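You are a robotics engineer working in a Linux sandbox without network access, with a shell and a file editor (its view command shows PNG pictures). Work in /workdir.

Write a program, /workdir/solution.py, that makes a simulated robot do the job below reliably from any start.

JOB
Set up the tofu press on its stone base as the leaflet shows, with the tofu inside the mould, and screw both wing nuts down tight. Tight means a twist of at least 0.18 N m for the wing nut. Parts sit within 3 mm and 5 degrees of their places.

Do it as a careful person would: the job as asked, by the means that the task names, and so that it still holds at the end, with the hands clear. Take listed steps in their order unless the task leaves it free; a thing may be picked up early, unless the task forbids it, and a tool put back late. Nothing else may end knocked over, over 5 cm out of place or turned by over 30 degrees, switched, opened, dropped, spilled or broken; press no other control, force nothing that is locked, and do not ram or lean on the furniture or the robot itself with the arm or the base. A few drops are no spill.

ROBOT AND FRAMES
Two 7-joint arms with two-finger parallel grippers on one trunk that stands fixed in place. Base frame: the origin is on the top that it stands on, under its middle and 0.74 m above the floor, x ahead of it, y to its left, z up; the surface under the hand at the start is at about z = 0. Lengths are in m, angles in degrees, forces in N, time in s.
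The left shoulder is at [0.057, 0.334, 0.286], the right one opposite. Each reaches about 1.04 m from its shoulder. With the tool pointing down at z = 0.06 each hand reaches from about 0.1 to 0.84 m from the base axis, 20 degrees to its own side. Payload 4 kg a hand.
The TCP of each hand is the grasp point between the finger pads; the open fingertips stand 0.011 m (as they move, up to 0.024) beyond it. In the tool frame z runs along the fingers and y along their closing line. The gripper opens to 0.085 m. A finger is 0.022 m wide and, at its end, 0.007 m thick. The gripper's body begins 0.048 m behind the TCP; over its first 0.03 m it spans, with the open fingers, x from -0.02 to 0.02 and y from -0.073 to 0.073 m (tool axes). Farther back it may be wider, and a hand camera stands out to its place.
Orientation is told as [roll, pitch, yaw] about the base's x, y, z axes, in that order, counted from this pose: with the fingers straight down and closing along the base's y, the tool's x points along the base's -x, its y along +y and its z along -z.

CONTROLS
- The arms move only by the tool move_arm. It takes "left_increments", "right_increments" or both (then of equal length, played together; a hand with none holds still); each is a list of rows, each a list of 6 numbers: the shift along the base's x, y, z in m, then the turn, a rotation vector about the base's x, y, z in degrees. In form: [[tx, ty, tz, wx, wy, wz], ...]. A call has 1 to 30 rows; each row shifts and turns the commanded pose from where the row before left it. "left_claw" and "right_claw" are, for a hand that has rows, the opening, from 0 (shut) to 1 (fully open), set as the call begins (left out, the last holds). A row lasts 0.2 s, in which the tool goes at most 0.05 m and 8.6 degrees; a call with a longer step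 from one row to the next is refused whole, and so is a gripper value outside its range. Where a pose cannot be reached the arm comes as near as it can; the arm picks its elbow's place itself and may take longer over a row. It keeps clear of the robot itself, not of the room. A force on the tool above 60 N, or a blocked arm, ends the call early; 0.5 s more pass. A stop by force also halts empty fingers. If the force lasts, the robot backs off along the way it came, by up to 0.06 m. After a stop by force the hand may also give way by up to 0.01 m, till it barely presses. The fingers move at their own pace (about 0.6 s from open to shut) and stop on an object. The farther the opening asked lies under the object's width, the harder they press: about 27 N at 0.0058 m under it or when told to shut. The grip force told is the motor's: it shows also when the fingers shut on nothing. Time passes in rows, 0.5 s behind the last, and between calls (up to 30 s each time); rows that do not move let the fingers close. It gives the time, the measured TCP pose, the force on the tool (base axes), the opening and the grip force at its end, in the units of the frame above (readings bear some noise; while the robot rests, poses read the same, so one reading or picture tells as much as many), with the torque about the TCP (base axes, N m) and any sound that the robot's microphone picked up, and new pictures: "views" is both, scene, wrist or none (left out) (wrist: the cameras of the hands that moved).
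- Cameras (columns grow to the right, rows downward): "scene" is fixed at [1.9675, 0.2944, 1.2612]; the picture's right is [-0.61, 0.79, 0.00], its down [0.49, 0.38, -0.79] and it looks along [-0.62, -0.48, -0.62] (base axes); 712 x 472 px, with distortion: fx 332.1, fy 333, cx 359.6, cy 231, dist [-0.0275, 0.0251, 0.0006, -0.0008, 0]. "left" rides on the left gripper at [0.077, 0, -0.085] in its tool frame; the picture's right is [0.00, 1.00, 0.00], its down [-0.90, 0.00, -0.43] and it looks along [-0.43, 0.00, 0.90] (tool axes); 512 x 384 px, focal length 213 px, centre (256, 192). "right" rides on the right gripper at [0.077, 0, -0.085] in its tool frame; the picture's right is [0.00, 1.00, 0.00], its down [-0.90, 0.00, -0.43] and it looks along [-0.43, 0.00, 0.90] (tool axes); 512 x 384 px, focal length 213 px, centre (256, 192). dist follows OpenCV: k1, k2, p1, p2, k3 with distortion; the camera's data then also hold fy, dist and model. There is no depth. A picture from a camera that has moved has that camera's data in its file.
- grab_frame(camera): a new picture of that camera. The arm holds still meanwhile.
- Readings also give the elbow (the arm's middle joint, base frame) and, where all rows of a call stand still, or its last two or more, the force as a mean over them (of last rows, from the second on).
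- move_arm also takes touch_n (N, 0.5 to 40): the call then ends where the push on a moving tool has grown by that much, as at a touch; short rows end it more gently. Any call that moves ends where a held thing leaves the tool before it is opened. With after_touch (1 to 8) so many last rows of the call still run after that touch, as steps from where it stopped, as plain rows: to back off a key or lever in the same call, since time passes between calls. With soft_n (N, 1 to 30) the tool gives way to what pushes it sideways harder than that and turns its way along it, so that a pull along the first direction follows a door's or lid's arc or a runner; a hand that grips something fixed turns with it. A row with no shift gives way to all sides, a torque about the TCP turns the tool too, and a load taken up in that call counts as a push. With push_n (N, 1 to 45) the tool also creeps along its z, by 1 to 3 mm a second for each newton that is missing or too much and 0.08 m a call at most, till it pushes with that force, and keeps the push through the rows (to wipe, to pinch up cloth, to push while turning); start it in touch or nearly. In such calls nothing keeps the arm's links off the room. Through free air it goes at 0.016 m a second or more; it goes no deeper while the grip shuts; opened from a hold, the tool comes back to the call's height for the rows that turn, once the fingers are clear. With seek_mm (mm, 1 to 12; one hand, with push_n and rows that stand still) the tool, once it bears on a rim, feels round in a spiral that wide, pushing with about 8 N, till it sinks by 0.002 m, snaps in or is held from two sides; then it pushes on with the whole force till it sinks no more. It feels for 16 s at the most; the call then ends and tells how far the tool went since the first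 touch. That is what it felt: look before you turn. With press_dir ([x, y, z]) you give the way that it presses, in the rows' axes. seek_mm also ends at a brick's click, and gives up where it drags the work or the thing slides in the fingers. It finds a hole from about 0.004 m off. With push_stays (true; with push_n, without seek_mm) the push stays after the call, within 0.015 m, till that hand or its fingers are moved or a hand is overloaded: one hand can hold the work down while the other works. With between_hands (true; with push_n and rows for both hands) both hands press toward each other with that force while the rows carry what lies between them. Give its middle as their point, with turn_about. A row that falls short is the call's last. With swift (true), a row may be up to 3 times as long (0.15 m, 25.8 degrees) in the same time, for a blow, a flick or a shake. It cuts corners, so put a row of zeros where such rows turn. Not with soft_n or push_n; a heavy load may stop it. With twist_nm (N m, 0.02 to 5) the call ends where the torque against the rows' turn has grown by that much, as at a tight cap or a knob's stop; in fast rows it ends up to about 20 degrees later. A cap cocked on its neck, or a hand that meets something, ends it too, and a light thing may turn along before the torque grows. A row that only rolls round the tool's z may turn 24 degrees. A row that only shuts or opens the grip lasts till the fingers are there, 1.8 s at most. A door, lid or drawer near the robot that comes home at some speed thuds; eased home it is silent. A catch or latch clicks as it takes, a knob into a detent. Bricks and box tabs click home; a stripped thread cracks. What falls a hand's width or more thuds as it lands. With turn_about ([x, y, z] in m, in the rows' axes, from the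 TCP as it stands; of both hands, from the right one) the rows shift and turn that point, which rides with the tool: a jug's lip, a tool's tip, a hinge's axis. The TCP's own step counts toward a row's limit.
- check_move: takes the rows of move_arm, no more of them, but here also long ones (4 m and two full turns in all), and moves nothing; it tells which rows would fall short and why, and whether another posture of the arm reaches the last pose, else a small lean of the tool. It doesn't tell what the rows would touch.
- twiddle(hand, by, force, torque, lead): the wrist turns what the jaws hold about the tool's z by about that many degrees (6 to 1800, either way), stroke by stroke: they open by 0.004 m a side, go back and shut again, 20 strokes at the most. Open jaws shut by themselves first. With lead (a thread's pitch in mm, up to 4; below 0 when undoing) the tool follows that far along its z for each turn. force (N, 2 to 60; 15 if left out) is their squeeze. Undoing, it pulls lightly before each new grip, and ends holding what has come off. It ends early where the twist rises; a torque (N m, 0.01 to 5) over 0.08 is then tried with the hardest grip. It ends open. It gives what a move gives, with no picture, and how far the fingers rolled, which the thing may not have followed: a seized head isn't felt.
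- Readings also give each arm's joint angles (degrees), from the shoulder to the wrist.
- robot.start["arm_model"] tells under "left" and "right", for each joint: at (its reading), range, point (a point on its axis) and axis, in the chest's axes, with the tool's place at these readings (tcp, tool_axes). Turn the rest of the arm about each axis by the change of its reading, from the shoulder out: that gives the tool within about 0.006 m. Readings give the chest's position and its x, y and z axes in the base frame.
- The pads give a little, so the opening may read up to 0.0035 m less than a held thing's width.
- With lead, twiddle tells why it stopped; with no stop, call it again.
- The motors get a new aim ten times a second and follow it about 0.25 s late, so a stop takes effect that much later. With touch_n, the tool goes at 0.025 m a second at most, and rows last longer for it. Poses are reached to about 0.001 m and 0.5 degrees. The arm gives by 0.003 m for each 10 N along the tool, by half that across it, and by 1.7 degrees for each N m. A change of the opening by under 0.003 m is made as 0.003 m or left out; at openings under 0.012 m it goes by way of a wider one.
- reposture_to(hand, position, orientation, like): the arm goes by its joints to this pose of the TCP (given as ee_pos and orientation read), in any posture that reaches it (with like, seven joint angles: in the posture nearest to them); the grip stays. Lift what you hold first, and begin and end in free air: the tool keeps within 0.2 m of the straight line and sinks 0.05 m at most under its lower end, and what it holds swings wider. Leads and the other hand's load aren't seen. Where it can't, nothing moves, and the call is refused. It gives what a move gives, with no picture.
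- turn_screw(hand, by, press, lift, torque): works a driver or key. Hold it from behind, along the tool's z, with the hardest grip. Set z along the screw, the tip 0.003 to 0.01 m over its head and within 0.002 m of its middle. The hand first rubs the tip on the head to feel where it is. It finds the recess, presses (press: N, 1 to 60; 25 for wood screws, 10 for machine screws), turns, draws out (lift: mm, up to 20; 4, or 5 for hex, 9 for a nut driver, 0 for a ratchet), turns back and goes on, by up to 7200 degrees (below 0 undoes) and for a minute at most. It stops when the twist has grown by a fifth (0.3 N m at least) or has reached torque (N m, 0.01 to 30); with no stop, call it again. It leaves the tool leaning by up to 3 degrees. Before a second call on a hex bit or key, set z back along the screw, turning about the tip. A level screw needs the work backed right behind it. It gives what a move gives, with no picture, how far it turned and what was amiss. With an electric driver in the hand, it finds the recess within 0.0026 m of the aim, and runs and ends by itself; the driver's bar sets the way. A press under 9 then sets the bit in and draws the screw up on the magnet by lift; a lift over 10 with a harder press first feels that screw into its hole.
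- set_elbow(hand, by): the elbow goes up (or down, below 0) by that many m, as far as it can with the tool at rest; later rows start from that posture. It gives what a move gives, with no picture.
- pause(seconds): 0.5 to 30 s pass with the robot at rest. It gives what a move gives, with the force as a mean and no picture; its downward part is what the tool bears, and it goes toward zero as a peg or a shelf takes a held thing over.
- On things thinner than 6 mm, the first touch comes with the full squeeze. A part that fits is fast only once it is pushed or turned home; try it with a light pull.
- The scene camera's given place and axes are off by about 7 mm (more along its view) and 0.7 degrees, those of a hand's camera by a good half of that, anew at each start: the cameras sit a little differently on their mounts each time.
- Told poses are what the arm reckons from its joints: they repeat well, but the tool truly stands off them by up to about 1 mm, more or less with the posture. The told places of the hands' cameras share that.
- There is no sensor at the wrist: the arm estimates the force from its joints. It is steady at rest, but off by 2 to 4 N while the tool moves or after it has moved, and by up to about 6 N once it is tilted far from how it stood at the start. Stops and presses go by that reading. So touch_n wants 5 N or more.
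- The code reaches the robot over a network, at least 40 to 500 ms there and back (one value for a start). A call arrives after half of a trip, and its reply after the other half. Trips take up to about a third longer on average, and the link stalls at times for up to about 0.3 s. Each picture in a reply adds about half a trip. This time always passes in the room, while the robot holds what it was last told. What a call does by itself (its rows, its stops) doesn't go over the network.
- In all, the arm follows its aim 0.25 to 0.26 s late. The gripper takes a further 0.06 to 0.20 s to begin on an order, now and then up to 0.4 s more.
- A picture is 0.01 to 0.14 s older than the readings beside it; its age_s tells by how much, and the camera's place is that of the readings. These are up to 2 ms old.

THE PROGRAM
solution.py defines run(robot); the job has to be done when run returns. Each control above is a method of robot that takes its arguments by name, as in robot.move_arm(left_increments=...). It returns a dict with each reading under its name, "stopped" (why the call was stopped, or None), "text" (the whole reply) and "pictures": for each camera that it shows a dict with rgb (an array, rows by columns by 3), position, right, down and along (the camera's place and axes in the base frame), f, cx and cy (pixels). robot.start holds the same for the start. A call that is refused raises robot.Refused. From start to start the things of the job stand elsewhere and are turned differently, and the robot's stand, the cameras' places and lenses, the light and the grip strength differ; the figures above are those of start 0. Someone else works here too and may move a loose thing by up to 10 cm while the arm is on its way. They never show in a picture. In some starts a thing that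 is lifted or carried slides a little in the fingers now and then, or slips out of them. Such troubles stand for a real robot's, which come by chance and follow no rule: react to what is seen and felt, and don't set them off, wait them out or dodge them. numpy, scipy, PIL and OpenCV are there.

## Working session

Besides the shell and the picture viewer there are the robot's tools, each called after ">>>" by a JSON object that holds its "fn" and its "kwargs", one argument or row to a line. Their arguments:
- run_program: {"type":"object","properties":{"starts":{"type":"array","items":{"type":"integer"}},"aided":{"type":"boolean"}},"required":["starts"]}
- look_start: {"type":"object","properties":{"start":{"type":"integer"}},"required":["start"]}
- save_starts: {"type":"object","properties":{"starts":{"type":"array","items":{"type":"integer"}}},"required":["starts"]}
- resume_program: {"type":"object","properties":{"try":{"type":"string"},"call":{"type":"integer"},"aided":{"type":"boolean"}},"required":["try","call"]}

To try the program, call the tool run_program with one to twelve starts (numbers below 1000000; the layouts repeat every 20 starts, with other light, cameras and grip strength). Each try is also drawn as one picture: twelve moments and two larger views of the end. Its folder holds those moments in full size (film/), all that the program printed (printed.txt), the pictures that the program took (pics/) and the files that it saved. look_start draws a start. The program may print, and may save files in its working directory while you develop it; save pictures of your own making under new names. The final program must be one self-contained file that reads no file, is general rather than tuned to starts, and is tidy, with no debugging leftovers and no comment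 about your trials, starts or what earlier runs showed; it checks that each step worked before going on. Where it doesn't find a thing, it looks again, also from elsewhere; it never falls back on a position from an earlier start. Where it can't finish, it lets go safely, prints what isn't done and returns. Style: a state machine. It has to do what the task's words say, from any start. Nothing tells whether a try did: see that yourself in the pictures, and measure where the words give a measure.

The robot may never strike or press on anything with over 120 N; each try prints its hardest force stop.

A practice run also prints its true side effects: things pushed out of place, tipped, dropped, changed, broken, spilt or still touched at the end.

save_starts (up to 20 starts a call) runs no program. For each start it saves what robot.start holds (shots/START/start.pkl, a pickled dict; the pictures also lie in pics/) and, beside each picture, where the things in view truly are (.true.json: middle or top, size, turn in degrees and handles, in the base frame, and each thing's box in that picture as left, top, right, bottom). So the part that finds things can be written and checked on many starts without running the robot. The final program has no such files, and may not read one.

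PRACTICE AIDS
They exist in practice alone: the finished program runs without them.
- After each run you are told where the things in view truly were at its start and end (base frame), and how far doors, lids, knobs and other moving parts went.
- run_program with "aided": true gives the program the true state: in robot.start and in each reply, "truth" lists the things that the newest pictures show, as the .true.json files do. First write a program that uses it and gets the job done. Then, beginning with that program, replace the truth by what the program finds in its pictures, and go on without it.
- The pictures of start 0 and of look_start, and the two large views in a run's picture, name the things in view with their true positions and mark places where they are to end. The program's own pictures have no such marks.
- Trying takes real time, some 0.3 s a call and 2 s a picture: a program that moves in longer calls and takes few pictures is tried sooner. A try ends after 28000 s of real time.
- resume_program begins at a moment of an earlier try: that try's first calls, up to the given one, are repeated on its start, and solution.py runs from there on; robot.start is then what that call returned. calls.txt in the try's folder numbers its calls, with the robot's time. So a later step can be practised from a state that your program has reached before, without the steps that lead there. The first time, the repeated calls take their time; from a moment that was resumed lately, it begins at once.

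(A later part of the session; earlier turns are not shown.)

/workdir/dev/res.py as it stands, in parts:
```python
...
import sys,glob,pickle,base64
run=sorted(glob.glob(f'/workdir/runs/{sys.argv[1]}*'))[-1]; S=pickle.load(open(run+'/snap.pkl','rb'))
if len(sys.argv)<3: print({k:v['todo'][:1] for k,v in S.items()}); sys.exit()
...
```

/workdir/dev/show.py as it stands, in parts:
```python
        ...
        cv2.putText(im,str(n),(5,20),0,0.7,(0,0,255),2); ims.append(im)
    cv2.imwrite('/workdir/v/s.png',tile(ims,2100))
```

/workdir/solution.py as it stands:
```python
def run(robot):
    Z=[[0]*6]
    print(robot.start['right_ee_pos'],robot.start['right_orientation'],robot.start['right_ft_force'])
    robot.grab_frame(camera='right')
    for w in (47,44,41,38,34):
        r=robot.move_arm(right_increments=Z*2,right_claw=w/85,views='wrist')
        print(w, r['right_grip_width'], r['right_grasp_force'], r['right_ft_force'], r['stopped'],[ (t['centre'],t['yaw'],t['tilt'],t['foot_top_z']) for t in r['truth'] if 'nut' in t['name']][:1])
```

```bash
cd /workdir && cat > dev/pics.py <<'EOF'
# pics.py RUN count x0,y0,x1,y1 scale : tiles the last pictures of a run
import cv2,glob,numpy as np,sys
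run=sorted(glob.glob(f'/workdir/runs/{sys.argv[1]}*'))[-1]; n=int(sys.argv[2]); x0,y0,x1,y1=map(int,sys.argv[3].split(',')); sc=float(sys.argv[4])
f=sorted([p for p in glob.glob(run+'/pics/*.png') if 'scene' not in p],key=lambda p:int(p.split('/')[-1].split('_')[0]))[-n:]
ims=[]
for x in f:
    im=cv2.resize(cv2.imread(x)[y0:y1,x0:x1],None,fx=sc,fy=sc,interpolation=cv2.INTER_CUBIC); im=np.uint8(255*(im/255.)**.75); cv2.putText(im,x.split('/')[-1][:4],(5,15),0,.5,(0,0,255)); ims.append(im)
k=max(1,min(len(ims),2000//ims[0].shape[1])); ims+=[ims[0]*0]*(-len(ims)%k)
cv2.imwrite('/workdir/v/s.png',np.vstack([np.hstack(ims[i:i+k]) for i in range(0,len(ims),k)]))
EOF
python dev/pics.py 019 6 176,180,336,290 4
```

```text
(no output)
```

View /workdir/v/s.png

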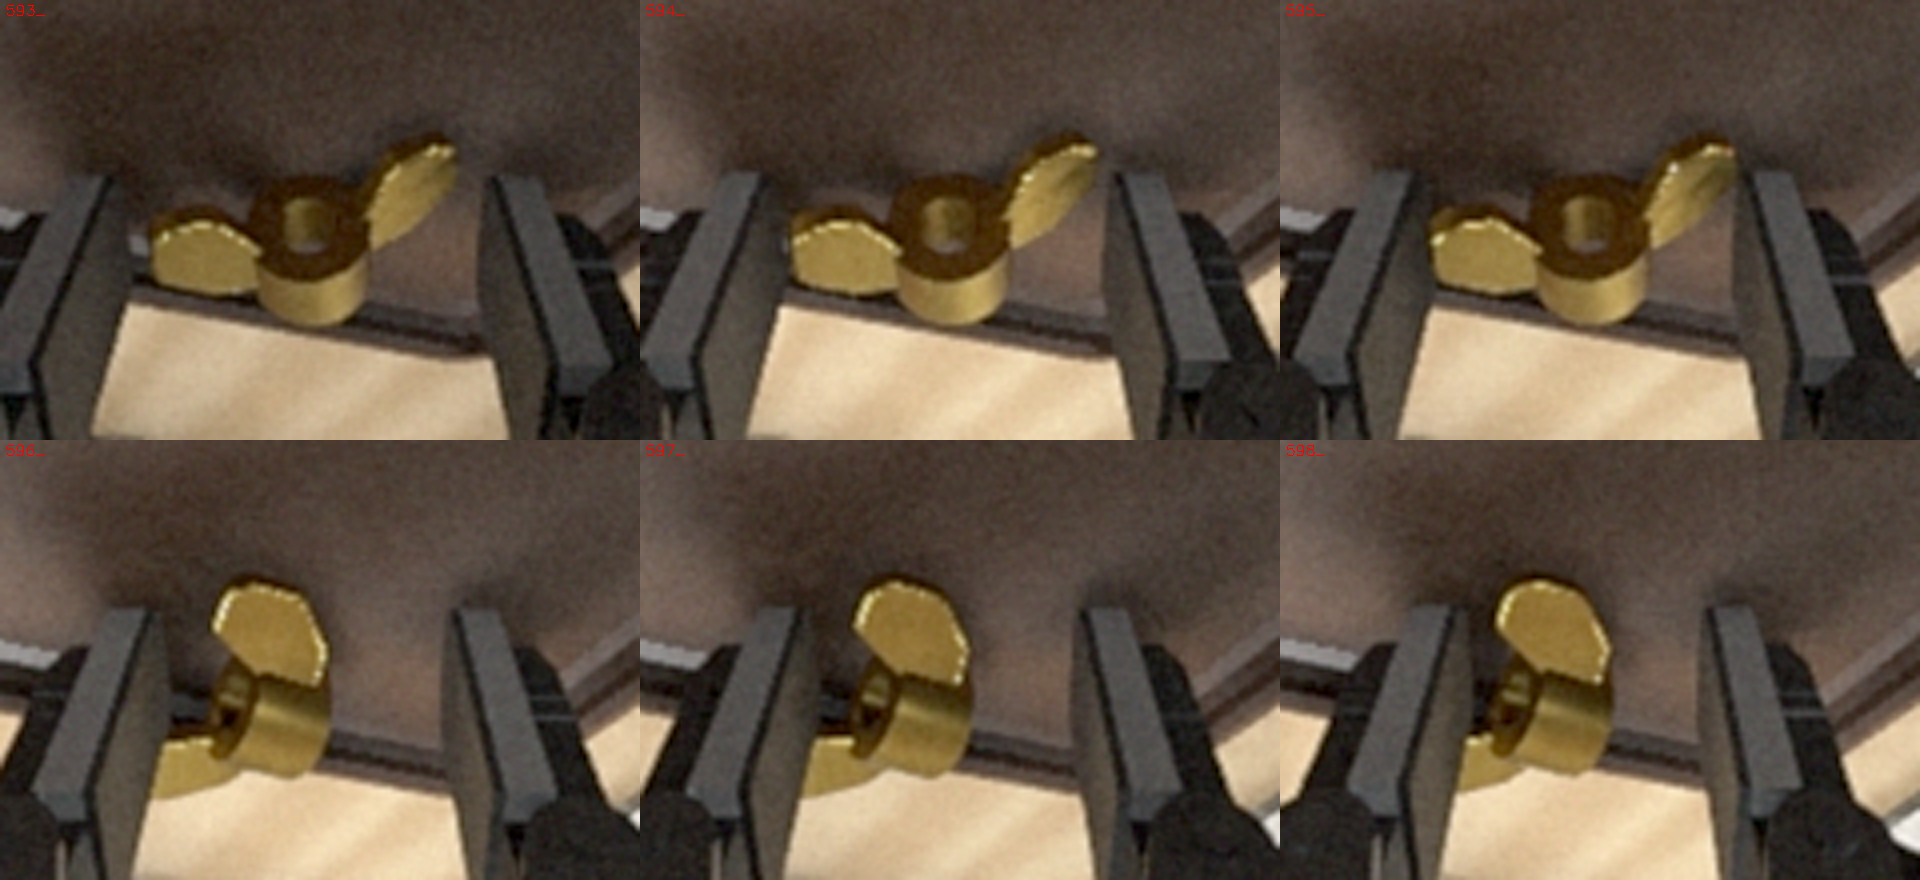

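```bash
cd /workdir && ls && wc -l src/*.py dev/*.py && cat build.sh
```

```text
build.sh
dev
n
pics
runs
shots
solution.py
src
start0
v
   182 src/a_geom.py
   125 src/b_models.py
   192 src/c_vision.py
    71 src/d_search.py
   138 src/e_arm.py
   121 src/f_bench.py
   116 src/g_parts.py
   425 src/h_job.py
    63 dev/dbg.py
    13 dev/ex1.py
    31 dev/ex2.py
    46 dev/ex3.py
    29 dev/ex4.py
     9 dev/ex5.py
    37 dev/ex_common.py
    19 dev/lay.py
    35 dev/lib.py
    20 dev/m1.py
   104 dev/m2.py
    20 dev/m3.py
    16 dev/m4.py
    13 dev/m5.py
    54 dev/meas.py
     9 dev/pics.py
     7 dev/q.py
    12 dev/rec.py
     7 dev/res.py
    21 dev/show.py
    20 dev/t1.py
    18 dev/t2.py
    11 dev/t3.py
    42 dev/t4.py
    34 dev/x1.py
    19 dev/x2.py
    31 dev/x3.py
  2110 total
#!/bin/sh
# ./build.sh dbg -> with notes and logs ; ./build.sh -> clean final program
cd /workdir
if [ "$1" = dbg ]; then cat src/*.py $2 dev/dbg.py > solution.py; else python dev/strip.py; fi
python -c "import solution"
```

```bash
cd /workdir && cat src/a_geom.py src/b_models.py
```

```text
from collections import namedtuple
from functools import cache
from itertools import islice, product

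import cv2
import numpy as np
from scipy.spatial import ConvexHull, cKDTree
from scipy.spatial.transform import Rotation

MM = 0.001
X, Y, Z = np.eye(3)


# ---------------------------------------------------------------- rigid poses

def pose(position=(0, 0, 0), rotation=None):
    T = np.eye(4)
    T[:3, 3] = position
    if rotation is not None:
        T[:3, :3] = rotation
    return T


def turn(axis, degrees):
    return Rotation.from_rotvec(np.asarray(axis, float) * degrees, degrees=True).as_matrix()


def flat_pose(x, y, z, yaw=0.0):
    return pose((x, y, z), turn(Z, yaw))


def inverse(T):
    return np.linalg.inv(T)


def apply(T, points):
    return np.asarray(points, float) @ T[:3, :3].T + T[:3, 3]


def shifted(T, shift):
    return pose(T[:3, 3] + shift, T[:3, :3])


def twisted(T, twist):
    """T moved by a shift and a rotation vector (radians) about its own origin, both in the outer axes."""
    return pose(T[:3, 3] + twist[:3], Rotation.from_rotvec(twist[3:]).as_matrix() @ T[:3, :3])


def twist_between(A, B):
    return np.r_[B[:3, 3] - A[:3, 3], Rotation.from_matrix(B[:3, :3] @ A[:3, :3].T).as_rotvec()]


def gap(A, B):
    """Distance in metres and angle in degrees between two poses."""
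    twist = twist_between(A, B)
    return np.linalg.norm(twist[:3]), np.degrees(np.linalg.norm(twist[3:]))


def heading(vector):
    return np.degrees(np.arctan2(vector[1], vector[0]))


def wrap(degrees, period=360.0):
    return (degrees + period / 2) % period - period / 2


def unit(vector):
    return vector / np.linalg.norm(vector, axis=-1, keepdims=True)


# ---------------------------------------------------------------- solid models (sizes in mm)

class Solid:
    """A convex piece: its corners, bounding planes and edges with their two face normals."""

    def __init__(self, corners):
        self.corners = np.array(corners, float) * MM
        hull = ConvexHull(self.corners)
        _, first = np.unique(hull.equations.round(6), axis=0, return_index=True)
        self.planes = hull.equations[first]
        self.centre = self.corners.mean(0)
        self.radius = np.linalg.norm(self.corners - self.centre, axis=1).max()
        self.edges = []
        for face, neighbours in enumerate(hull.neighbors):
            for other in neighbours[neighbours > face]:
                a, b = hull.equations[face, :3], hull.equations[other, :3]
                if a @ b < 0.99999:
                    ends = np.intersect1d(hull.simplices[face], hull.simplices[other])
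                    self.edges.append((*self.corners[ends], a, b))

    def depth(self, points):
        """How far points lie inside (below 0 outside)."""
        return -(points @ self.planes[:, :3].T + self.planes[:, 3]).max(1)

    def blocks(self, eye, points, margin):
        """Whether the solid, grown by margin, cuts the lines of sight from eye to points."""
        outside = self.planes[:, :3] @ eye + self.planes[:, 3] - margin
        rate = (points - eye) @ self.planes[:, :3].T
        rate[np.abs(rate) < 1e-12] = 1e-12
        crossing = -outside / rate
        enter = np.where(rate < 0, crossing, 0).max(1)
        leave = np.where(rate > 0, crossing, 1).min(1)
        return np.maximum(enter, 0) < np.minimum(leave, 1)


def box(xs, ys, zs):
    return Solid([(x, y, z) for x in xs for y in ys for z in zs])


def span(size, middle=0.0):
    return middle - size / 2, middle + size / 2


def circle(diameter, x=0.0, y=0.0, sides=24):
    angles = np.arange(sides) * 2 * np.pi / sides
    return np.c_[x + diameter / 2 * np.cos(angles), y + diameter / 2 * np.sin(angles)]


def cylinder(diameter, zs, x=0.0, y=0.0):
    return Solid([(*point, z) for point in circle(diameter, x, y) for z in zs])


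def plate(outline, ys):
    return Solid([(x, y, z) for x, z in outline for y in ys])


class Shape:
    """A union of solids, with points along its real edges (or an outline's). Holes are (diameter, x, z, facing)."""

    def __init__(self, solids, holes=(), spacing=3.0, outline=None):
        self.solids = solids
        self.corners = np.vstack([solid.corners for solid in solids])
        self.centre = (self.corners.min(0) + self.corners.max(0)) / 2
        self.radius = np.linalg.norm(self.corners - self.centre, axis=1).max()
        self.core = np.vstack([solid.centre + share * (solid.corners[::1 + len(solid.corners) // 16] - solid.centre)
                               for solid in solids for share in (0.4, 0.7)])
        edges = outline.edges if outline else [edge for solid in solids for edge in solid.edges]
        samples = self._sample(edges, spacing)
        samples = samples[self._is_crease(samples)]
        rims = []
        for diameter, x, z, facing in holes:
            ring = np.c_[circle(diameter, x, sides=16), np.full(16, z)] * MM
            rims += [(a, b, Z * facing, np.zeros(3)) for a, b in zip(ring, np.roll(ring, 1, 0))]
        if rims:
            samples = np.vstack([samples, self._sample(rims, spacing)])
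        self.points, self.tangents, self.face_a, self.face_b = np.hsplit(samples, 4)
        self.rounded = (self.face_a * self.face_b).sum(1) > 0.95

    @staticmethod
    def _sample(edges, spacing):
        rows = []
        for start, end, face_a, face_b in edges:
            count = max(1, round(np.linalg.norm(end - start) / (spacing * MM)))
            for share in (np.arange(count) + 0.5) / count:
                rows.append(np.r_[start + share * (end - start), unit(end - start), face_a, face_b])
        return np.array(rows)

    def _is_crease(self, samples):
        """False where the union is flat across the edge of one of its pieces, or buries it."""
        points, tangents, face_a, _ = np.hsplit(samples, 4)
        across = np.cross(tangents, face_a)
        filled = sum(self.depth(points + 0.05 * MM * (np.cos(angle) * face_a + np.sin(angle) * across)) > 0
                     for angle in np.radians(np.arange(2.5, 360, 5)))
        return (filled != 36) & (filled < 70)

    def depth(self, points):
        return np.max([solid.depth(points) for solid in self.solids], axis=0)


def blocked(solids, eye, points, margin):
    """Whether any of the solids hides the points from the eye."""
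    hidden = np.zeros(len(points), bool)
    rays = points - eye
    lengths = (rays * rays).sum(1)
    for solid in solids:
        to_centre = solid.centre - eye
        share = np.clip(rays @ to_centre / lengths, 0, 1)
        miss = to_centre @ to_centre - 2 * share * (rays @ to_centre) + share ** 2 * lengths
        near = np.flatnonzero((miss < (solid.radius + 2 * abs(margin)) ** 2) & ~hidden)
        if len(near):
            hidden[near] = solid.blocks(eye, points[near], margin)
    return hidden


# ---------------------------------------------------------------- the things of the job
# Each model has its origin under its middle, x along its length and z up as it is used.

SIGNS = (-1, 1)
STUD_X, STUD_TOP, SHOULDER = 104, 153, 121
RECESS_FLOOR, PLATE_TOP, SLAT_TOP = 22, 8, 16
TRAY_FLOOR, TRAY_RIM = 5, 13
NUT_SPAN, NUT_ROLL = 43.8, 18
WING = [(7, 3), (14.5, 5.8), (21.8, 13.5), (21.6, 19.5), (19, 23), (12.5, 22), (7, 12.5)]


def model_base():
    solids = [box(span(250), span(150), (0, RECESS_FLOOR))]
    for end in SIGNS:
        solids += [box((85.5 * end, 125 * end), span(150), (RECESS_FLOOR, 28)),
                   cylinder(20, (28, 29.5), STUD_X * end),
                   cylinder(14, (28, SHOULDER), STUD_X * end),
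                   cylinder(8, (SHOULDER, STUD_TOP), STUD_X * end)]
        solids += [box((8.5 * end, 85.5 * end), (57.5 * side, 75 * side), (RECESS_FLOOR, 28)) for side in SIGNS]
    return Shape(solids, spacing=4)


def model_drain():
    solids = [box(span(168), span(112), (0, PLATE_TOP))]
    solids += [box(span(79), (40 * side, 53.7 * side), (PLATE_TOP, 28)) for side in SIGNS]
    solids += [box((75.2 * end, 83 * end), span(84), (PLATE_TOP, 20)) for end in SIGNS]
    solids += [box(span(11, 14.5 * slat), span(56), (PLATE_TOP, SLAT_TOP)) for slat in range(-3, 4)]
    return Shape(solids, spacing=4)


def model_lapped_board(length, slot, whole, slotted):
    """A mould board: whole and slotted are the heights of its plain and its slotted half."""
    solids = [box(span(length), span(10), whole), box(span(2 * slot[0]), span(10), slotted)]
    return Shape(solids + [box((slot[1] * end, length / 2 * end), span(10), slotted) for end in SIGNS])


@cache
def model_tofu(width=52):
    return Shape([box(span(93.4), span(width - 0.6), (0, 35.5))])


def model_nut():
    hub = Solid([(*point, z) for diameter, z in ((17.6, 0), (15.5, 13)) for point in circle(diameter)])
    wings = [plate([(x * side, z) for x, z in WING], span(3)) for side in SIGNS]
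    return Shape([hub] + wings, holes=[(8.4, 0, 13, 1), (8.4, 0, 0, -1)], spacing=1.5)


def model_tray():
    solids = [box(span(260), span(320), (0, TRAY_FLOOR))]
    for side in SIGNS:
        solids += [box((122 * side, 130 * side), span(320), (TRAY_FLOOR, TRAY_RIM)),
                   box(span(244), (152 * side, 160 * side), (TRAY_FLOOR, TRAY_RIM))]
    return Shape(solids, spacing=6, outline=box(span(260), span(320), (0, TRAY_RIM)))


def model_leaflet():
    profile = ((-97, 0), (-91, 0), (58, 265), (52, 265))
    return Shape([Solid([(x, y, z) for x in span(420) for y, z in profile])], spacing=8)


MODELS = {
    "base": model_base,
    "drain board": model_drain,
    "tofu": model_tofu,
    "long board": lambda: model_lapped_board(148, (49.2, 60.8), (0, 30), (30, 60)),
    "short board": lambda: model_lapped_board(106, (28.3, 39.7), (30.5, 60), (0, 30.5)),
    "pressing board": lambda: Shape([box(span(97), span(55), (0, 10)), cylinder(15, (10, 37))]),
    "block": lambda: Shape([cylinder(42, (0, 36))], holes=[(17, 0, 36, 1), (17, 0, 0, -1)]),
    "crossbar": lambda: Shape([box(span(236), span(28), (0, 14))],
                              holes=[(9.2, STUD_X * end, z, up) for end in SIGNS for z, up in ((14, 1), (0, -1))]),
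    "wing nut": model_nut,
    "tray": model_tray,
    "leaflet": model_leaflet,
    "rack": lambda: Shape([box(span(110), span(30), (0, 13))], spacing=10),
    "surroundings": lambda: Shape([box(span(900), span(400), (0, 80))], spacing=30),
}


@cache
def model(kind):
    return MODELS[kind]()


class Thing:
    def __init__(self, kind, place=None):
        self.kind = kind
        self.shape = model(kind)
        self.pose = place

    @property
    def centre(self):
        return apply(self.pose, self.shape.centre)


# ---------------------------------------------------------------- the hand, in its tool frame

FULL_OPENING = 85
TOOL_DOWN = np.diag([-1.0, 1.0, -1.0])
CAMERA_TILT = 25.47
CAMERA = pose((0.077, 0, -0.085), turn(Y, -CAMERA_TILT) @ turn(Z, 90))


def finger_reach(opening):
    """How far the fingertips stand beyond the TCP (mm): they swing forward on their links as they close."""
    return np.sqrt(57.5 ** 2 - (opening / 2 - 5.5) ** 2) - 33


@cache
def hand_model(opening):
    """Camera, wrist, palm, links and fingers at an opening in whole mm."""
    tip, half = finger_reach(opening), opening / 2
    swing = (tip - 11) / 13.5
    profiles = [(22, [(half, tip), (half + 7, tip), (half + 7, tip - 38), (half, tip - 38)]),
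                (14, [(half + 4, tip - 3), (half + 11, tip - 6), (half + 14, tip - 40), (half + 4, tip - 40)]),
                (39, [(half + 2, tip - 41), (half + 9, tip - 38), (half + 14, tip - 44), (20, -82), (8, -78)]),
                (27, [(half + 8, tip - 44), (half + 30, tip - 46), (69 - 7 * swing, 24 * swing - 88), (31, -90)])]
    solids = [box((30, 105), span(56), (-135, -72)),
              Solid([(*point, z) for point in circle(120, sides=8) for z in (-150, -370)]),
              box(span(76), span(84), (-150, -76)),
              box(span(32), span(84), (-78, -50))]
    solids += [Solid([(x, y * side, z) for x in span(width) for y, z in profile])
               for width, profile in profiles for side in SIGNS]
    return Shape(solids, spacing=6)
```

```bash
cd /workdir && cat src/c_vision.py src/d_search.py src/e_arm.py
```

```text
# ---------------------------------------------------------------- pictures and the edges in them

class View:
    """A picture from a hand's camera. error is the small twist by which the hand stood off its told pose."""

    def __init__(self, picture, arm):
        self.arm = arm
        self.hand_shape = hand_model(round(arm.opening))
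        self.image = cv2.GaussianBlur(np.float32(picture["rgb"]) / 110, (0, 0), 0.6)
        self.focal = picture["f"]
        self.middle = np.array([picture["cx"], picture["cy"]]) - 0.5
        axes = Rotation.from_matrix(np.c_[picture["right"], picture["down"], picture["along"]]).as_matrix()
        self.told = pose(picture["position"], axes) @ inverse(CAMERA)
        self.error = np.zeros(6)

    @property
    def hand(self):
        return twisted(self.told, self.error)

    @property
    def camera(self):
        return self.hand @ self.arm.mount

    def project(self, points):
        local = apply(inverse(self.camera), points)
        local[:, 2] = np.maximum(local[:, 2], MM)
        return local[:, :2] / local[:, 2:] * self.focal + self.middle, local

    def sample(self, pixels, interpolation=cv2.INTER_LINEAR):
        flat = np.float32(pixels).reshape(len(pixels), -1, 2)
        colours = cv2.remap(self.image, flat, None, interpolation, borderMode=cv2.BORDER_REPLICATE)
        return colours.reshape(*pixels.shape[:-1], 3)

    def in_sight(self, points, others):
        """Which points lie in the picture, hidden neither by the hand nor by the other things."""
        pixels, local = self.project(points)
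        height, width = self.image.shape[:2]
        seen = (local[:, 2] > 0.02) & (pixels > 3).all(1) & (pixels < (width - 4, height - 4)).all(1)
        eye = self.camera[:3, 3]
        covers = [(self.hand_shape.solids[2:], self.hand, self.arm.outline_margin)]
        for solids, place, margin in covers + [(other.shape.solids, other.pose, -0.3 * MM) for other in others]:
            back = inverse(place)
            seen[seen] = ~blocked(solids, apply(back, eye), apply(back, points[seen]), margin)
        return seen

    def unexplained(self, things):
        """A picture that is 0 where the hand or one of the things shows, and 1 elsewhere."""
        mask = np.pad(np.ones(np.array(self.image.shape[:2]) - 2, np.float32), 1)
        solids = [(solid, self.hand) for solid in self.hand_shape.solids[2:]]
        for solid, place in solids + [(solid, thing.pose) for thing in things for solid in thing.shape.solids]:
            pixels, local = self.project(apply(place, solid.corners))
            if local[:, 2].max() > 0.02:
                cv2.fillConvexPoly(mask, cv2.convexHull(np.int32(pixels.clip(-9000, 9000))), 0)
        return cv2.erode(mask, np.ones((4, 4)))

    def facing_edges(self, shape, place):
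        """Indices of the model's edge points that face the camera and that it does not hide itself."""
        eye = apply(inverse(place), self.camera[:3, 3])
        a, b = (((eye - shape.points) * face).sum(1) > 0 for face in (shape.face_a, shape.face_b))
        facing = np.flatnonzero(np.where(shape.rounded, a != b, a | b))
        return facing[~blocked(shape.solids, eye, shape.points[facing], -0.1 * MM)]

    def visible_edges(self, thing, scene):
        facing = self.facing_edges(thing.shape, thing.pose)
        others = [other for other in scene if other is not thing]
        return facing[self.in_sight(apply(thing.pose, thing.shape.points[facing]), others)]

    def track(self, thing, chosen, reach):
        """Looks for the picture's edge up to reach pixels to either side of the chosen model points."""
        points = apply(thing.pose, thing.shape.points[chosen])
        pixels, local = self.project(points)
        along = unit(self.project(points + 0.1 * MM * thing.shape.tangents[chosen] @ thing.pose[:3, :3].T)[0] - pixels)
        across = along[:, ::-1] * (-1, 1)
        steps = np.arange(-reach - 1, reach + 1.01, 0.5)
        grid = (pixels[:, None, None] + steps[:, None, None] * across[:, None, None]
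                + np.arange(-1.5, 2)[:, None] * along[:, None, None])
        patch = self.sample(grid, cv2.INTER_CUBIC)
        profile = patch.mean(2)
        slope = np.linalg.norm(profile[:, 2:] - profile[:, :-2], axis=2)
        before, here, after = slope[:, :-2], slope[:, 1:-1], slope[:, 2:]
        steps = steps[2:-2]
        lengthwise = np.linalg.norm(patch[:, 2:-2, -1] - patch[:, 2:-2, 0], axis=2) / 3
        strength = (here > before) * (here >= after) * np.maximum(here - 1.5 * lengthwise, 0)
        merit = np.sqrt(strength) * np.exp(-(steps / reach) ** 2)
        best = np.arange(len(points)), merit.argmax(1)
        bend = np.minimum(before[best] - 2 * here[best] + after[best], -1e-6)
        offset = steps[best[1]] + np.clip((before[best] - after[best]) / bend, -1, 1) / 4
        gradient = np.c_[across, -(across * local[:, :2]).sum(1) / local[:, 2]] * self.focal / local[:, 2:]
        return Edges(points, pixels, along, offset, strength[best], gradient @ self.camera[:3, :3].T)


Edges = namedtuple("Edges", "points pixels along offset strength gradient")


def crowded(tracks):
    """Per track, the edge points that have a parallel neighbour too near to be told apart from it."""
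    pixels, along = np.vstack([edges.pixels for edges in tracks]), np.vstack([edges.along for edges in tracks])
    a, b = cKDTree(pixels).query_pairs(4.5, output_type="ndarray").T
    apart = np.abs(((pixels[b] - pixels[a]) * along[a, ::-1] * (-1, 1)).sum(1))
    close = (np.abs((along[a] * along[b]).sum(1)) > 0.95) & (apart > 0.5) & (apart < 2.6)
    marked = np.zeros(len(pixels), bool)
    marked[a[close]] = marked[b[close]] = True
    return np.split(marked, np.cumsum([len(edges.pixels) for edges in tracks])[:-1])


def support(views, thing, scene):
    """The share of a thing's visible edges that the pictures bear out. It is low if little of it can be seen."""
    hits, facing = [], 0
    for view in views:
        facing += len(view.facing_edges(thing.shape, thing.pose))
        chosen = view.visible_edges(thing, scene)
        if len(chosen):
            edges = view.track(thing, chosen, 3)
            hits += list(np.clip(edges.strength / 0.08, 0, 1) * np.exp(-edges.offset ** 4))
    return sum(hits) / max(len(hits), 0.5 * facing / len(views), 1)


def tint(views, thing, scene):
    """A thing's redness, yellowness and brightness at points all over it, against the grey of the stone."""
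    colours = [np.zeros((0, 3))]
    for view in views:
        points = apply(thing.pose, thing.shape.core)
        points = points[view.in_sight(points, [other for other in scene if other is not thing])]
        if len(points):
            colours.append(view.sample(view.project(points)[0]) / view.arm.grey)
    red, green, blue = np.vstack(colours).T + 0.01
    return np.log(red / green), np.log(green / blue), green


# ---------------------------------------------------------------- fitting models to edges

class Body:
    """Things that move as one in a fit. The first is expected at a pose, give or take mm and degrees in axes."""

    def __init__(self, things, mm, degrees, expected=None, axes=np.eye(3)):
        self.things = things
        self.expected = things[0].pose if expected is None else expected
        self.stiffness = stiffness(mm, degrees, axes)

    def move(self, twist):
        origin = pose(self.things[0].pose[:3, 3])
        change = twisted(origin, twist) @ inverse(origin)
        for thing in self.things:
            thing.pose = change @ thing.pose


def stiffness(mm, degrees, axes=np.eye(3)):
    spread = np.r_[np.ones(3) * mm * MM, np.radians(np.ones(3) * degrees)]
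    turned = np.kron(np.eye(2), axes)
    return turned @ np.diag(spread ** -2) @ turned.T


def fit(views, bodies, scene, reaches=(4, 3, 3, 2, 2), view_play=(0.3, 0.03), calibrate=None):
    """Moves the bodies, the views' errors and, to calibrate it, an arm's camera mount till models and edges agree."""
    unknowns = [*bodies, *views, calibrate]
    slot = {id(unknown): np.arange(6) + 6 * number for number, unknown in enumerate(unknowns)}
    members = [(body, thing) for body in bodies for thing in body.things]
    for round_, reach in enumerate(reaches):
        if round_ in (0, len(reaches) // 2):
            chosen = {(view, thing): view.visible_edges(thing, scene) for view in views for _, thing in members}
        normal, pull = np.zeros((6 * len(unknowns),) * 2), np.zeros(6 * len(unknowns))

        def hold(unknown, spring, stretch):
            normal[np.ix_(slot[id(unknown)], slot[id(unknown)])] += spring
            pull[slot[id(unknown)]] += spring @ stretch

        for view in views:
            shown = [(body, thing) for body, thing in members if len(chosen[view, thing])]
            tracks = [view.track(thing, chosen[view, thing], reach) for _, thing in shown]
            for (body, _), edges, unclear in zip(shown, tracks, crowded(tracks) if tracks else []):
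                weight = (np.minimum(edges.strength / 0.25, 1) ** 2 * np.where(unclear, 0.1, 1)
                          / (1 + (edges.offset / (0.35 * reach)) ** 2) ** 2)
                about = [np.c_[edges.gradient, np.cross(edges.points - origin[:3, 3], edges.gradient)]
                         for origin in (body.things[0].pose, view.hand, view.camera)]
                to_hand = np.kron(np.eye(2), view.hand[:3, :3]) * (view.arm is calibrate)
                jacobian = np.c_[about[0], -about[1], -about[2] @ to_hand]
                columns = np.r_[slot[id(body)], slot[id(view)], slot[id(calibrate)]]
                normal[np.ix_(columns, columns)] += jacobian.T @ (jacobian * weight[:, None])
                pull[columns] += jacobian.T @ (weight * edges.offset)
            hold(view, stiffness(*view_play), -view.error)
        for body in bodies:
            hold(body, body.stiffness, twist_between(body.things[0].pose, body.expected))
        hold(calibrate, stiffness(5, 0.5), twist_between(calibrate.mount if calibrate else CAMERA, CAMERA))
        step = np.linalg.solve(normal, pull)
        for body in bodies:
            body.move(step[slot[id(body)]])
        for view in views:
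            view.error = view.error + step[slot[id(view)]]
        if calibrate:
            calibrate.mount = twisted(calibrate.mount, step[slot[id(calibrate)]])


# ---------------------------------------------------------------- searching pictures for a thing

class Plan:
    """A view redrawn from above on level planes around a spot, as maps of edge direction (in doubled angles)."""

    def __init__(self, view, spot, half_cells, cell, known):
        self.view, self.spot, self.half_cells, self.cell = view, spot, half_cells, cell
        self.image = np.dstack([np.sqrt(view.image + 0.05), view.unexplained(known)])
        self.maps = {}

    def picture(self, height):
        to_camera = inverse(self.view.camera)
        corner = np.r_[self.spot - self.half_cells * self.cell, height]
        lens = np.array([[self.view.focal, 0, self.view.middle[0]], [0, self.view.focal, self.view.middle[1]], Z])
        homography = lens @ np.c_[to_camera[:3, :2] * self.cell, apply(to_camera, corner)]
        return cv2.warpPerspective(self.image, homography, (2 * self.half_cells + 1,) * 2,
                                   flags=cv2.INTER_LINEAR | cv2.WARP_INVERSE_MAP, borderMode=cv2.BORDER_REPLICATE)

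    def edges(self, height):
        if height not in self.maps:
            picture = self.picture(height)
            dx, dy = (cv2.Sobel(picture, cv2.CV_32F, *order)[..., :3] / 8 for order in ((1, 0), (0, 1)))
            doubled = np.array([(dy * dy - dx * dx).sum(2), -2 * (dx * dy).sum(2)])
            size = np.hypot(*doubled) + 1e-9
            doubled *= picture[..., 3] / (np.sqrt(size) * (np.sqrt(size) + 0.06))
            self.maps[height] = [cv2.GaussianBlur(layer, (0, 0), 0.7) - 0.7 * cv2.GaussianBlur(layer, (0, 0), 3)
                                 for layer in doubled]
        return self.maps[height]


def search(views, shape, poses, reach, count=1, known=()):
    """Slides each of the poses by up to reach along x and y. Returns the count that fit the views' edges best."""
    spot = poses[0][:2, 3]
    finest = min(np.linalg.norm(view.camera[:3, 3] - poses[0][:3, 3]) / view.focal for view in views)
    cell = max(0.8 * finest, shape.radius / 55)
    slide = int(reach / cell)
    margin = int((2.2 * shape.radius + 0.02) / cell) if shape.radius < 0.05 else int(1.4 * shape.radius / cell)
    plans = [Plan(view, spot, slide + margin, cell, known) for view in views]
    scores = np.array([sum(slide_score(plan, shape, place, slide) for plan in plans) for place in poses])
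    best = scores.max(0)
    found = []
    for _ in range(count):
        row, column = np.unravel_index(best.argmax(), best.shape)
        shift = np.array([column - slide, row - slide, 0]) * cell
        found.append(shifted(poses[scores[:, row, column].argmax()], shift))
        cv2.circle(best, (int(column), int(row)), int(0.016 / cell), -1e6, -1)
    return found


def slide_score(plan, shape, place, slide):
    """How well the model's edges lie on the plan's edges, for each shift of up to slide cells."""
    eye = plan.view.camera[:3, 3]
    facing = plan.view.facing_edges(shape, place)
    facing = facing[np.abs(shape.tangents[facing] @ place[2, :3]) < 0.98]
    facing = facing[np.linspace(0, len(facing) - 1, min(len(facing), 120)).astype(int)]
    rays = apply(place, shape.points[facing]) - eye
    tangents = shape.tangents[facing] @ place[:3, :3].T
    angles = 2 * np.arctan2(*(tangents - rays * (tangents[:, 2] / rays[:, 2])[:, None])[:, 1::-1].T)
    layer = np.clip(plan.cell * (eye[2] - place[2, 3]) / (slide * plan.cell + MM), 4 * MM, 0.05)
    heights = np.round((rays[:, 2] + eye[2]) / layer) * layer
    spots = eye[:2] + rays[:, :2] * ((heights - eye[2]) / rays[:, 2])[:, None]
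    corners = np.round((spots - plan.spot) / plan.cell).astype(int) + plan.half_cells - slide
    size = 2 * slide + 1
    score = np.zeros((size, size), np.float32)
    for (column, row), height, angle in zip(corners, heights, angles):
        if 0 <= min(column, row) and max(column, row) <= 2 * (plan.half_cells - slide):
            for layer_map, share in zip(plan.edges(round(height, 4)), (np.cos(angle), np.sin(angle))):
                score = cv2.scaleAdd(layer_map[row:row + size, column:column + size], float(share), score)
    return score / max(len(facing), 1)


# ---------------------------------------------------------------- the arms

class Trouble(Exception):
    """A step did not work as it should."""


def hand_rotation(yaw, lean=0.0):
    """Fingers down, the hand leaning away from its camera's side by lean degrees."""
    return turn(Z, yaw) @ turn(Y, lean) @ TOOL_DOWN


def split_yaw(rotation):
    """A hand's rotation as its yaw about the upright and the tilt that goes before it."""
    _, _, z, w = Rotation.from_matrix(rotation @ TOOL_DOWN).as_quat()
    yaw = np.degrees(2 * np.arctan2(z, w))
    return yaw, Rotation.from_matrix(turn(Z, -yaw) @ rotation @ TOOL_DOWN).as_rotvec()


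def rows_through(poses):
    twists = [twist_between(a, b) for a, b in zip(poses, poses[1:])]
    return [[*map(float, twist[:3]), *map(float, np.degrees(twist[3:]))] for twist in twists]


class Arm:
    UPPER_ARM, FOREARM, HAND = 0.4208, 0.3143, 0.3095
    ROWS_PER_CALL = 30

    def __init__(self, robot, name):
        self.robot, self.name = robot, name
        self.side = 1 if name == "left" else -1
        self.shoulder = np.array([0.057, 0.334 * self.side, 0.286])
        self.mount = CAMERA
        self.outline_margin = 8 * MM
        self.grey = np.ones(3)
        self.offsets = [np.zeros(3)]
        self.read(robot.start)

    def read(self, reply):
        def value(key):
            return np.array(reply[f"{self.name}_{key}"], float)
        self.told = value("ee_pos")
        rotation = Rotation.from_euler("xyz", value("orientation"), degrees=True).as_matrix() @ TOOL_DOWN
        self.pose = pose(self.told + np.median(self.offsets, axis=0), rotation)
        self.force, self.moment = value("ft_force"), value("moment")
        self.opening = float(np.clip(value("grip_width") / MM, 0, FULL_OPENING))
        self.squeeze = float(value("grasp_force"))
        self.wrist_roll = value("joint angles")[6]

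    def look(self):
        """Takes a picture. The camera's told place is the steadier reading of where the hand is."""
        view = View(self.robot.grab_frame(camera=self.name)["pictures"][self.name], self)
        self.offsets = self.offsets[-8:] + [view.told[:3, 3] - self.told]
        self.pose = view.told
        return view

    def play(self, rows, opening=None, **options):
        """Runs rows, in as many calls as they need. Returns why they were cut short, or None."""
        if opening is not None:
            options[f"{self.name}_claw"] = float(np.clip(opening / FULL_OPENING, 0, 1))
        for first in range(0, len(rows), self.ROWS_PER_CALL):
            options[f"{self.name}_increments"] = rows[first:first + self.ROWS_PER_CALL]
            reply = self.robot.move_arm(**options)
            self.read(reply)
            if reply["stopped"]:
                return reply["stopped"]
        return None

    def set_opening(self, opening):
        self.play([[0.0] * 6], opening)

    def easy_yaw(self, place):
        """The yaw at which the wrist is in the middle of its travel: the camera faces away from the shoulder."""
        return heading(place[:3, 3] - self.shoulder) + 180 * self.side

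    def wrist_strain(self, place):
        return wrap(split_yaw(place[:3, :3])[0] - self.easy_yaw(place))

    def route(self, waypoints, stride=0.035, swing=7.0, start=None):
        """Poses a row apart from here through the waypoints, turning the way round that the wrist allows."""
        poses = [self.pose if start is None else start]
        yaw, tilt = split_yaw(poses[0][:3, :3])
        about = self.easy_yaw(poses[0])
        if gap(poses[0], self.pose)[1] < 5:
            about -= self.side * self.wrist_roll
        yaw = about + wrap(yaw - about)
        for goal in waypoints:
            origin, goal_tilt = poses[-1][:3, 3], split_yaw(goal[:3, :3])[1]
            spin = self.easy_yaw(goal) + self.wrist_strain(goal) - yaw
            if gap(poses[-1], goal)[1] < 20:
                spin = wrap(spin)
            angle = abs(spin) + np.degrees(np.linalg.norm(goal_tilt - tilt))
            count = max(1, int(np.ceil(max(np.linalg.norm(goal[:3, 3] - origin) / stride, angle / swing))))
            for share in np.arange(1, count + 1) / count:
                leaning = Rotation.from_rotvec(tilt + share * (goal_tilt - tilt)).as_matrix()
                poses.append(pose(origin + share * (goal[:3, 3] - origin),
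                                  turn(Z, yaw + share * spin) @ leaning @ TOOL_DOWN))
            yaw, tilt = yaw + spin, goal_tilt
        return poses

    def slack(self, place):
        """How many degrees the joints stay short of their ends at a pose of the hand, with the elbow up."""
        axis = place[:3, 2]
        wrist = place[:3, 3] - self.HAND * axis - self.shoulder
        distance = np.linalg.norm(wrist)
        bend = (distance ** 2 - self.UPPER_ARM ** 2 - self.FOREARM ** 2) / (2 * self.UPPER_ARM * self.FOREARM)
        if abs(bend) >= 1:
            return -90.0
        outward = wrist / distance
        along = (distance ** 2 + self.UPPER_ARM ** 2 - self.FOREARM ** 2) / (2 * distance)
        elbow = along * outward + np.sqrt(self.UPPER_ARM ** 2 - along ** 2) * unit(Z - outward * outward[2])
        forearm = unit(wrist - elbow)
        sideways = unit(forearm - axis * (forearm @ axis))
        bend, pitch, roll = np.degrees(np.arccos(np.clip([bend, forearm @ axis, sideways @ place[:3, 0]], -1, 1)))
        return min(2 * (145 - bend), bend - 10, 117 - pitch, (165 - roll) / 2)

    def can_reach(self, waypoints):
        rows = rows_through(self.route(waypoints, stride=0.4, swing=60))[:self.ROWS_PER_CALL]
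        return "fall short" not in self.robot.check_move(**{f"{self.name}_increments": rows})["text"]

    def go(self, *waypoints, opening=None, stride=0.035, swing=7.0):
        """Moves through free air, and checks that the hand got there."""
        stopped = self.play(rows_through(self.route(waypoints, stride, swing)), opening)
        distance, angle = gap(self.pose, waypoints[-1])
        if stopped or distance > 6 * MM or angle > 3:
            raise Trouble(f"the {self.name} hand did not reach its goal ({stopped or 'out of reach'})")

    def feel(self, goal, touch=6.0, stride=0.004):
        """Moves slowly toward goal. Returns whether it met something on the way."""
        return self.play(rows_through(self.route([goal], stride, 3.0)), touch_n=touch) is not None


def viewing_pose(target, yaw, slant, distance):
    """The hand's pose at which its camera looks at target from that distance, slant degrees off the upright."""
    rotation = hand_rotation(yaw, CAMERA_TILT - slant)
    camera = pose(rotation=rotation) @ CAMERA
    return pose(target - distance * camera[:3, 2] - camera[:3, 3], rotation)
```

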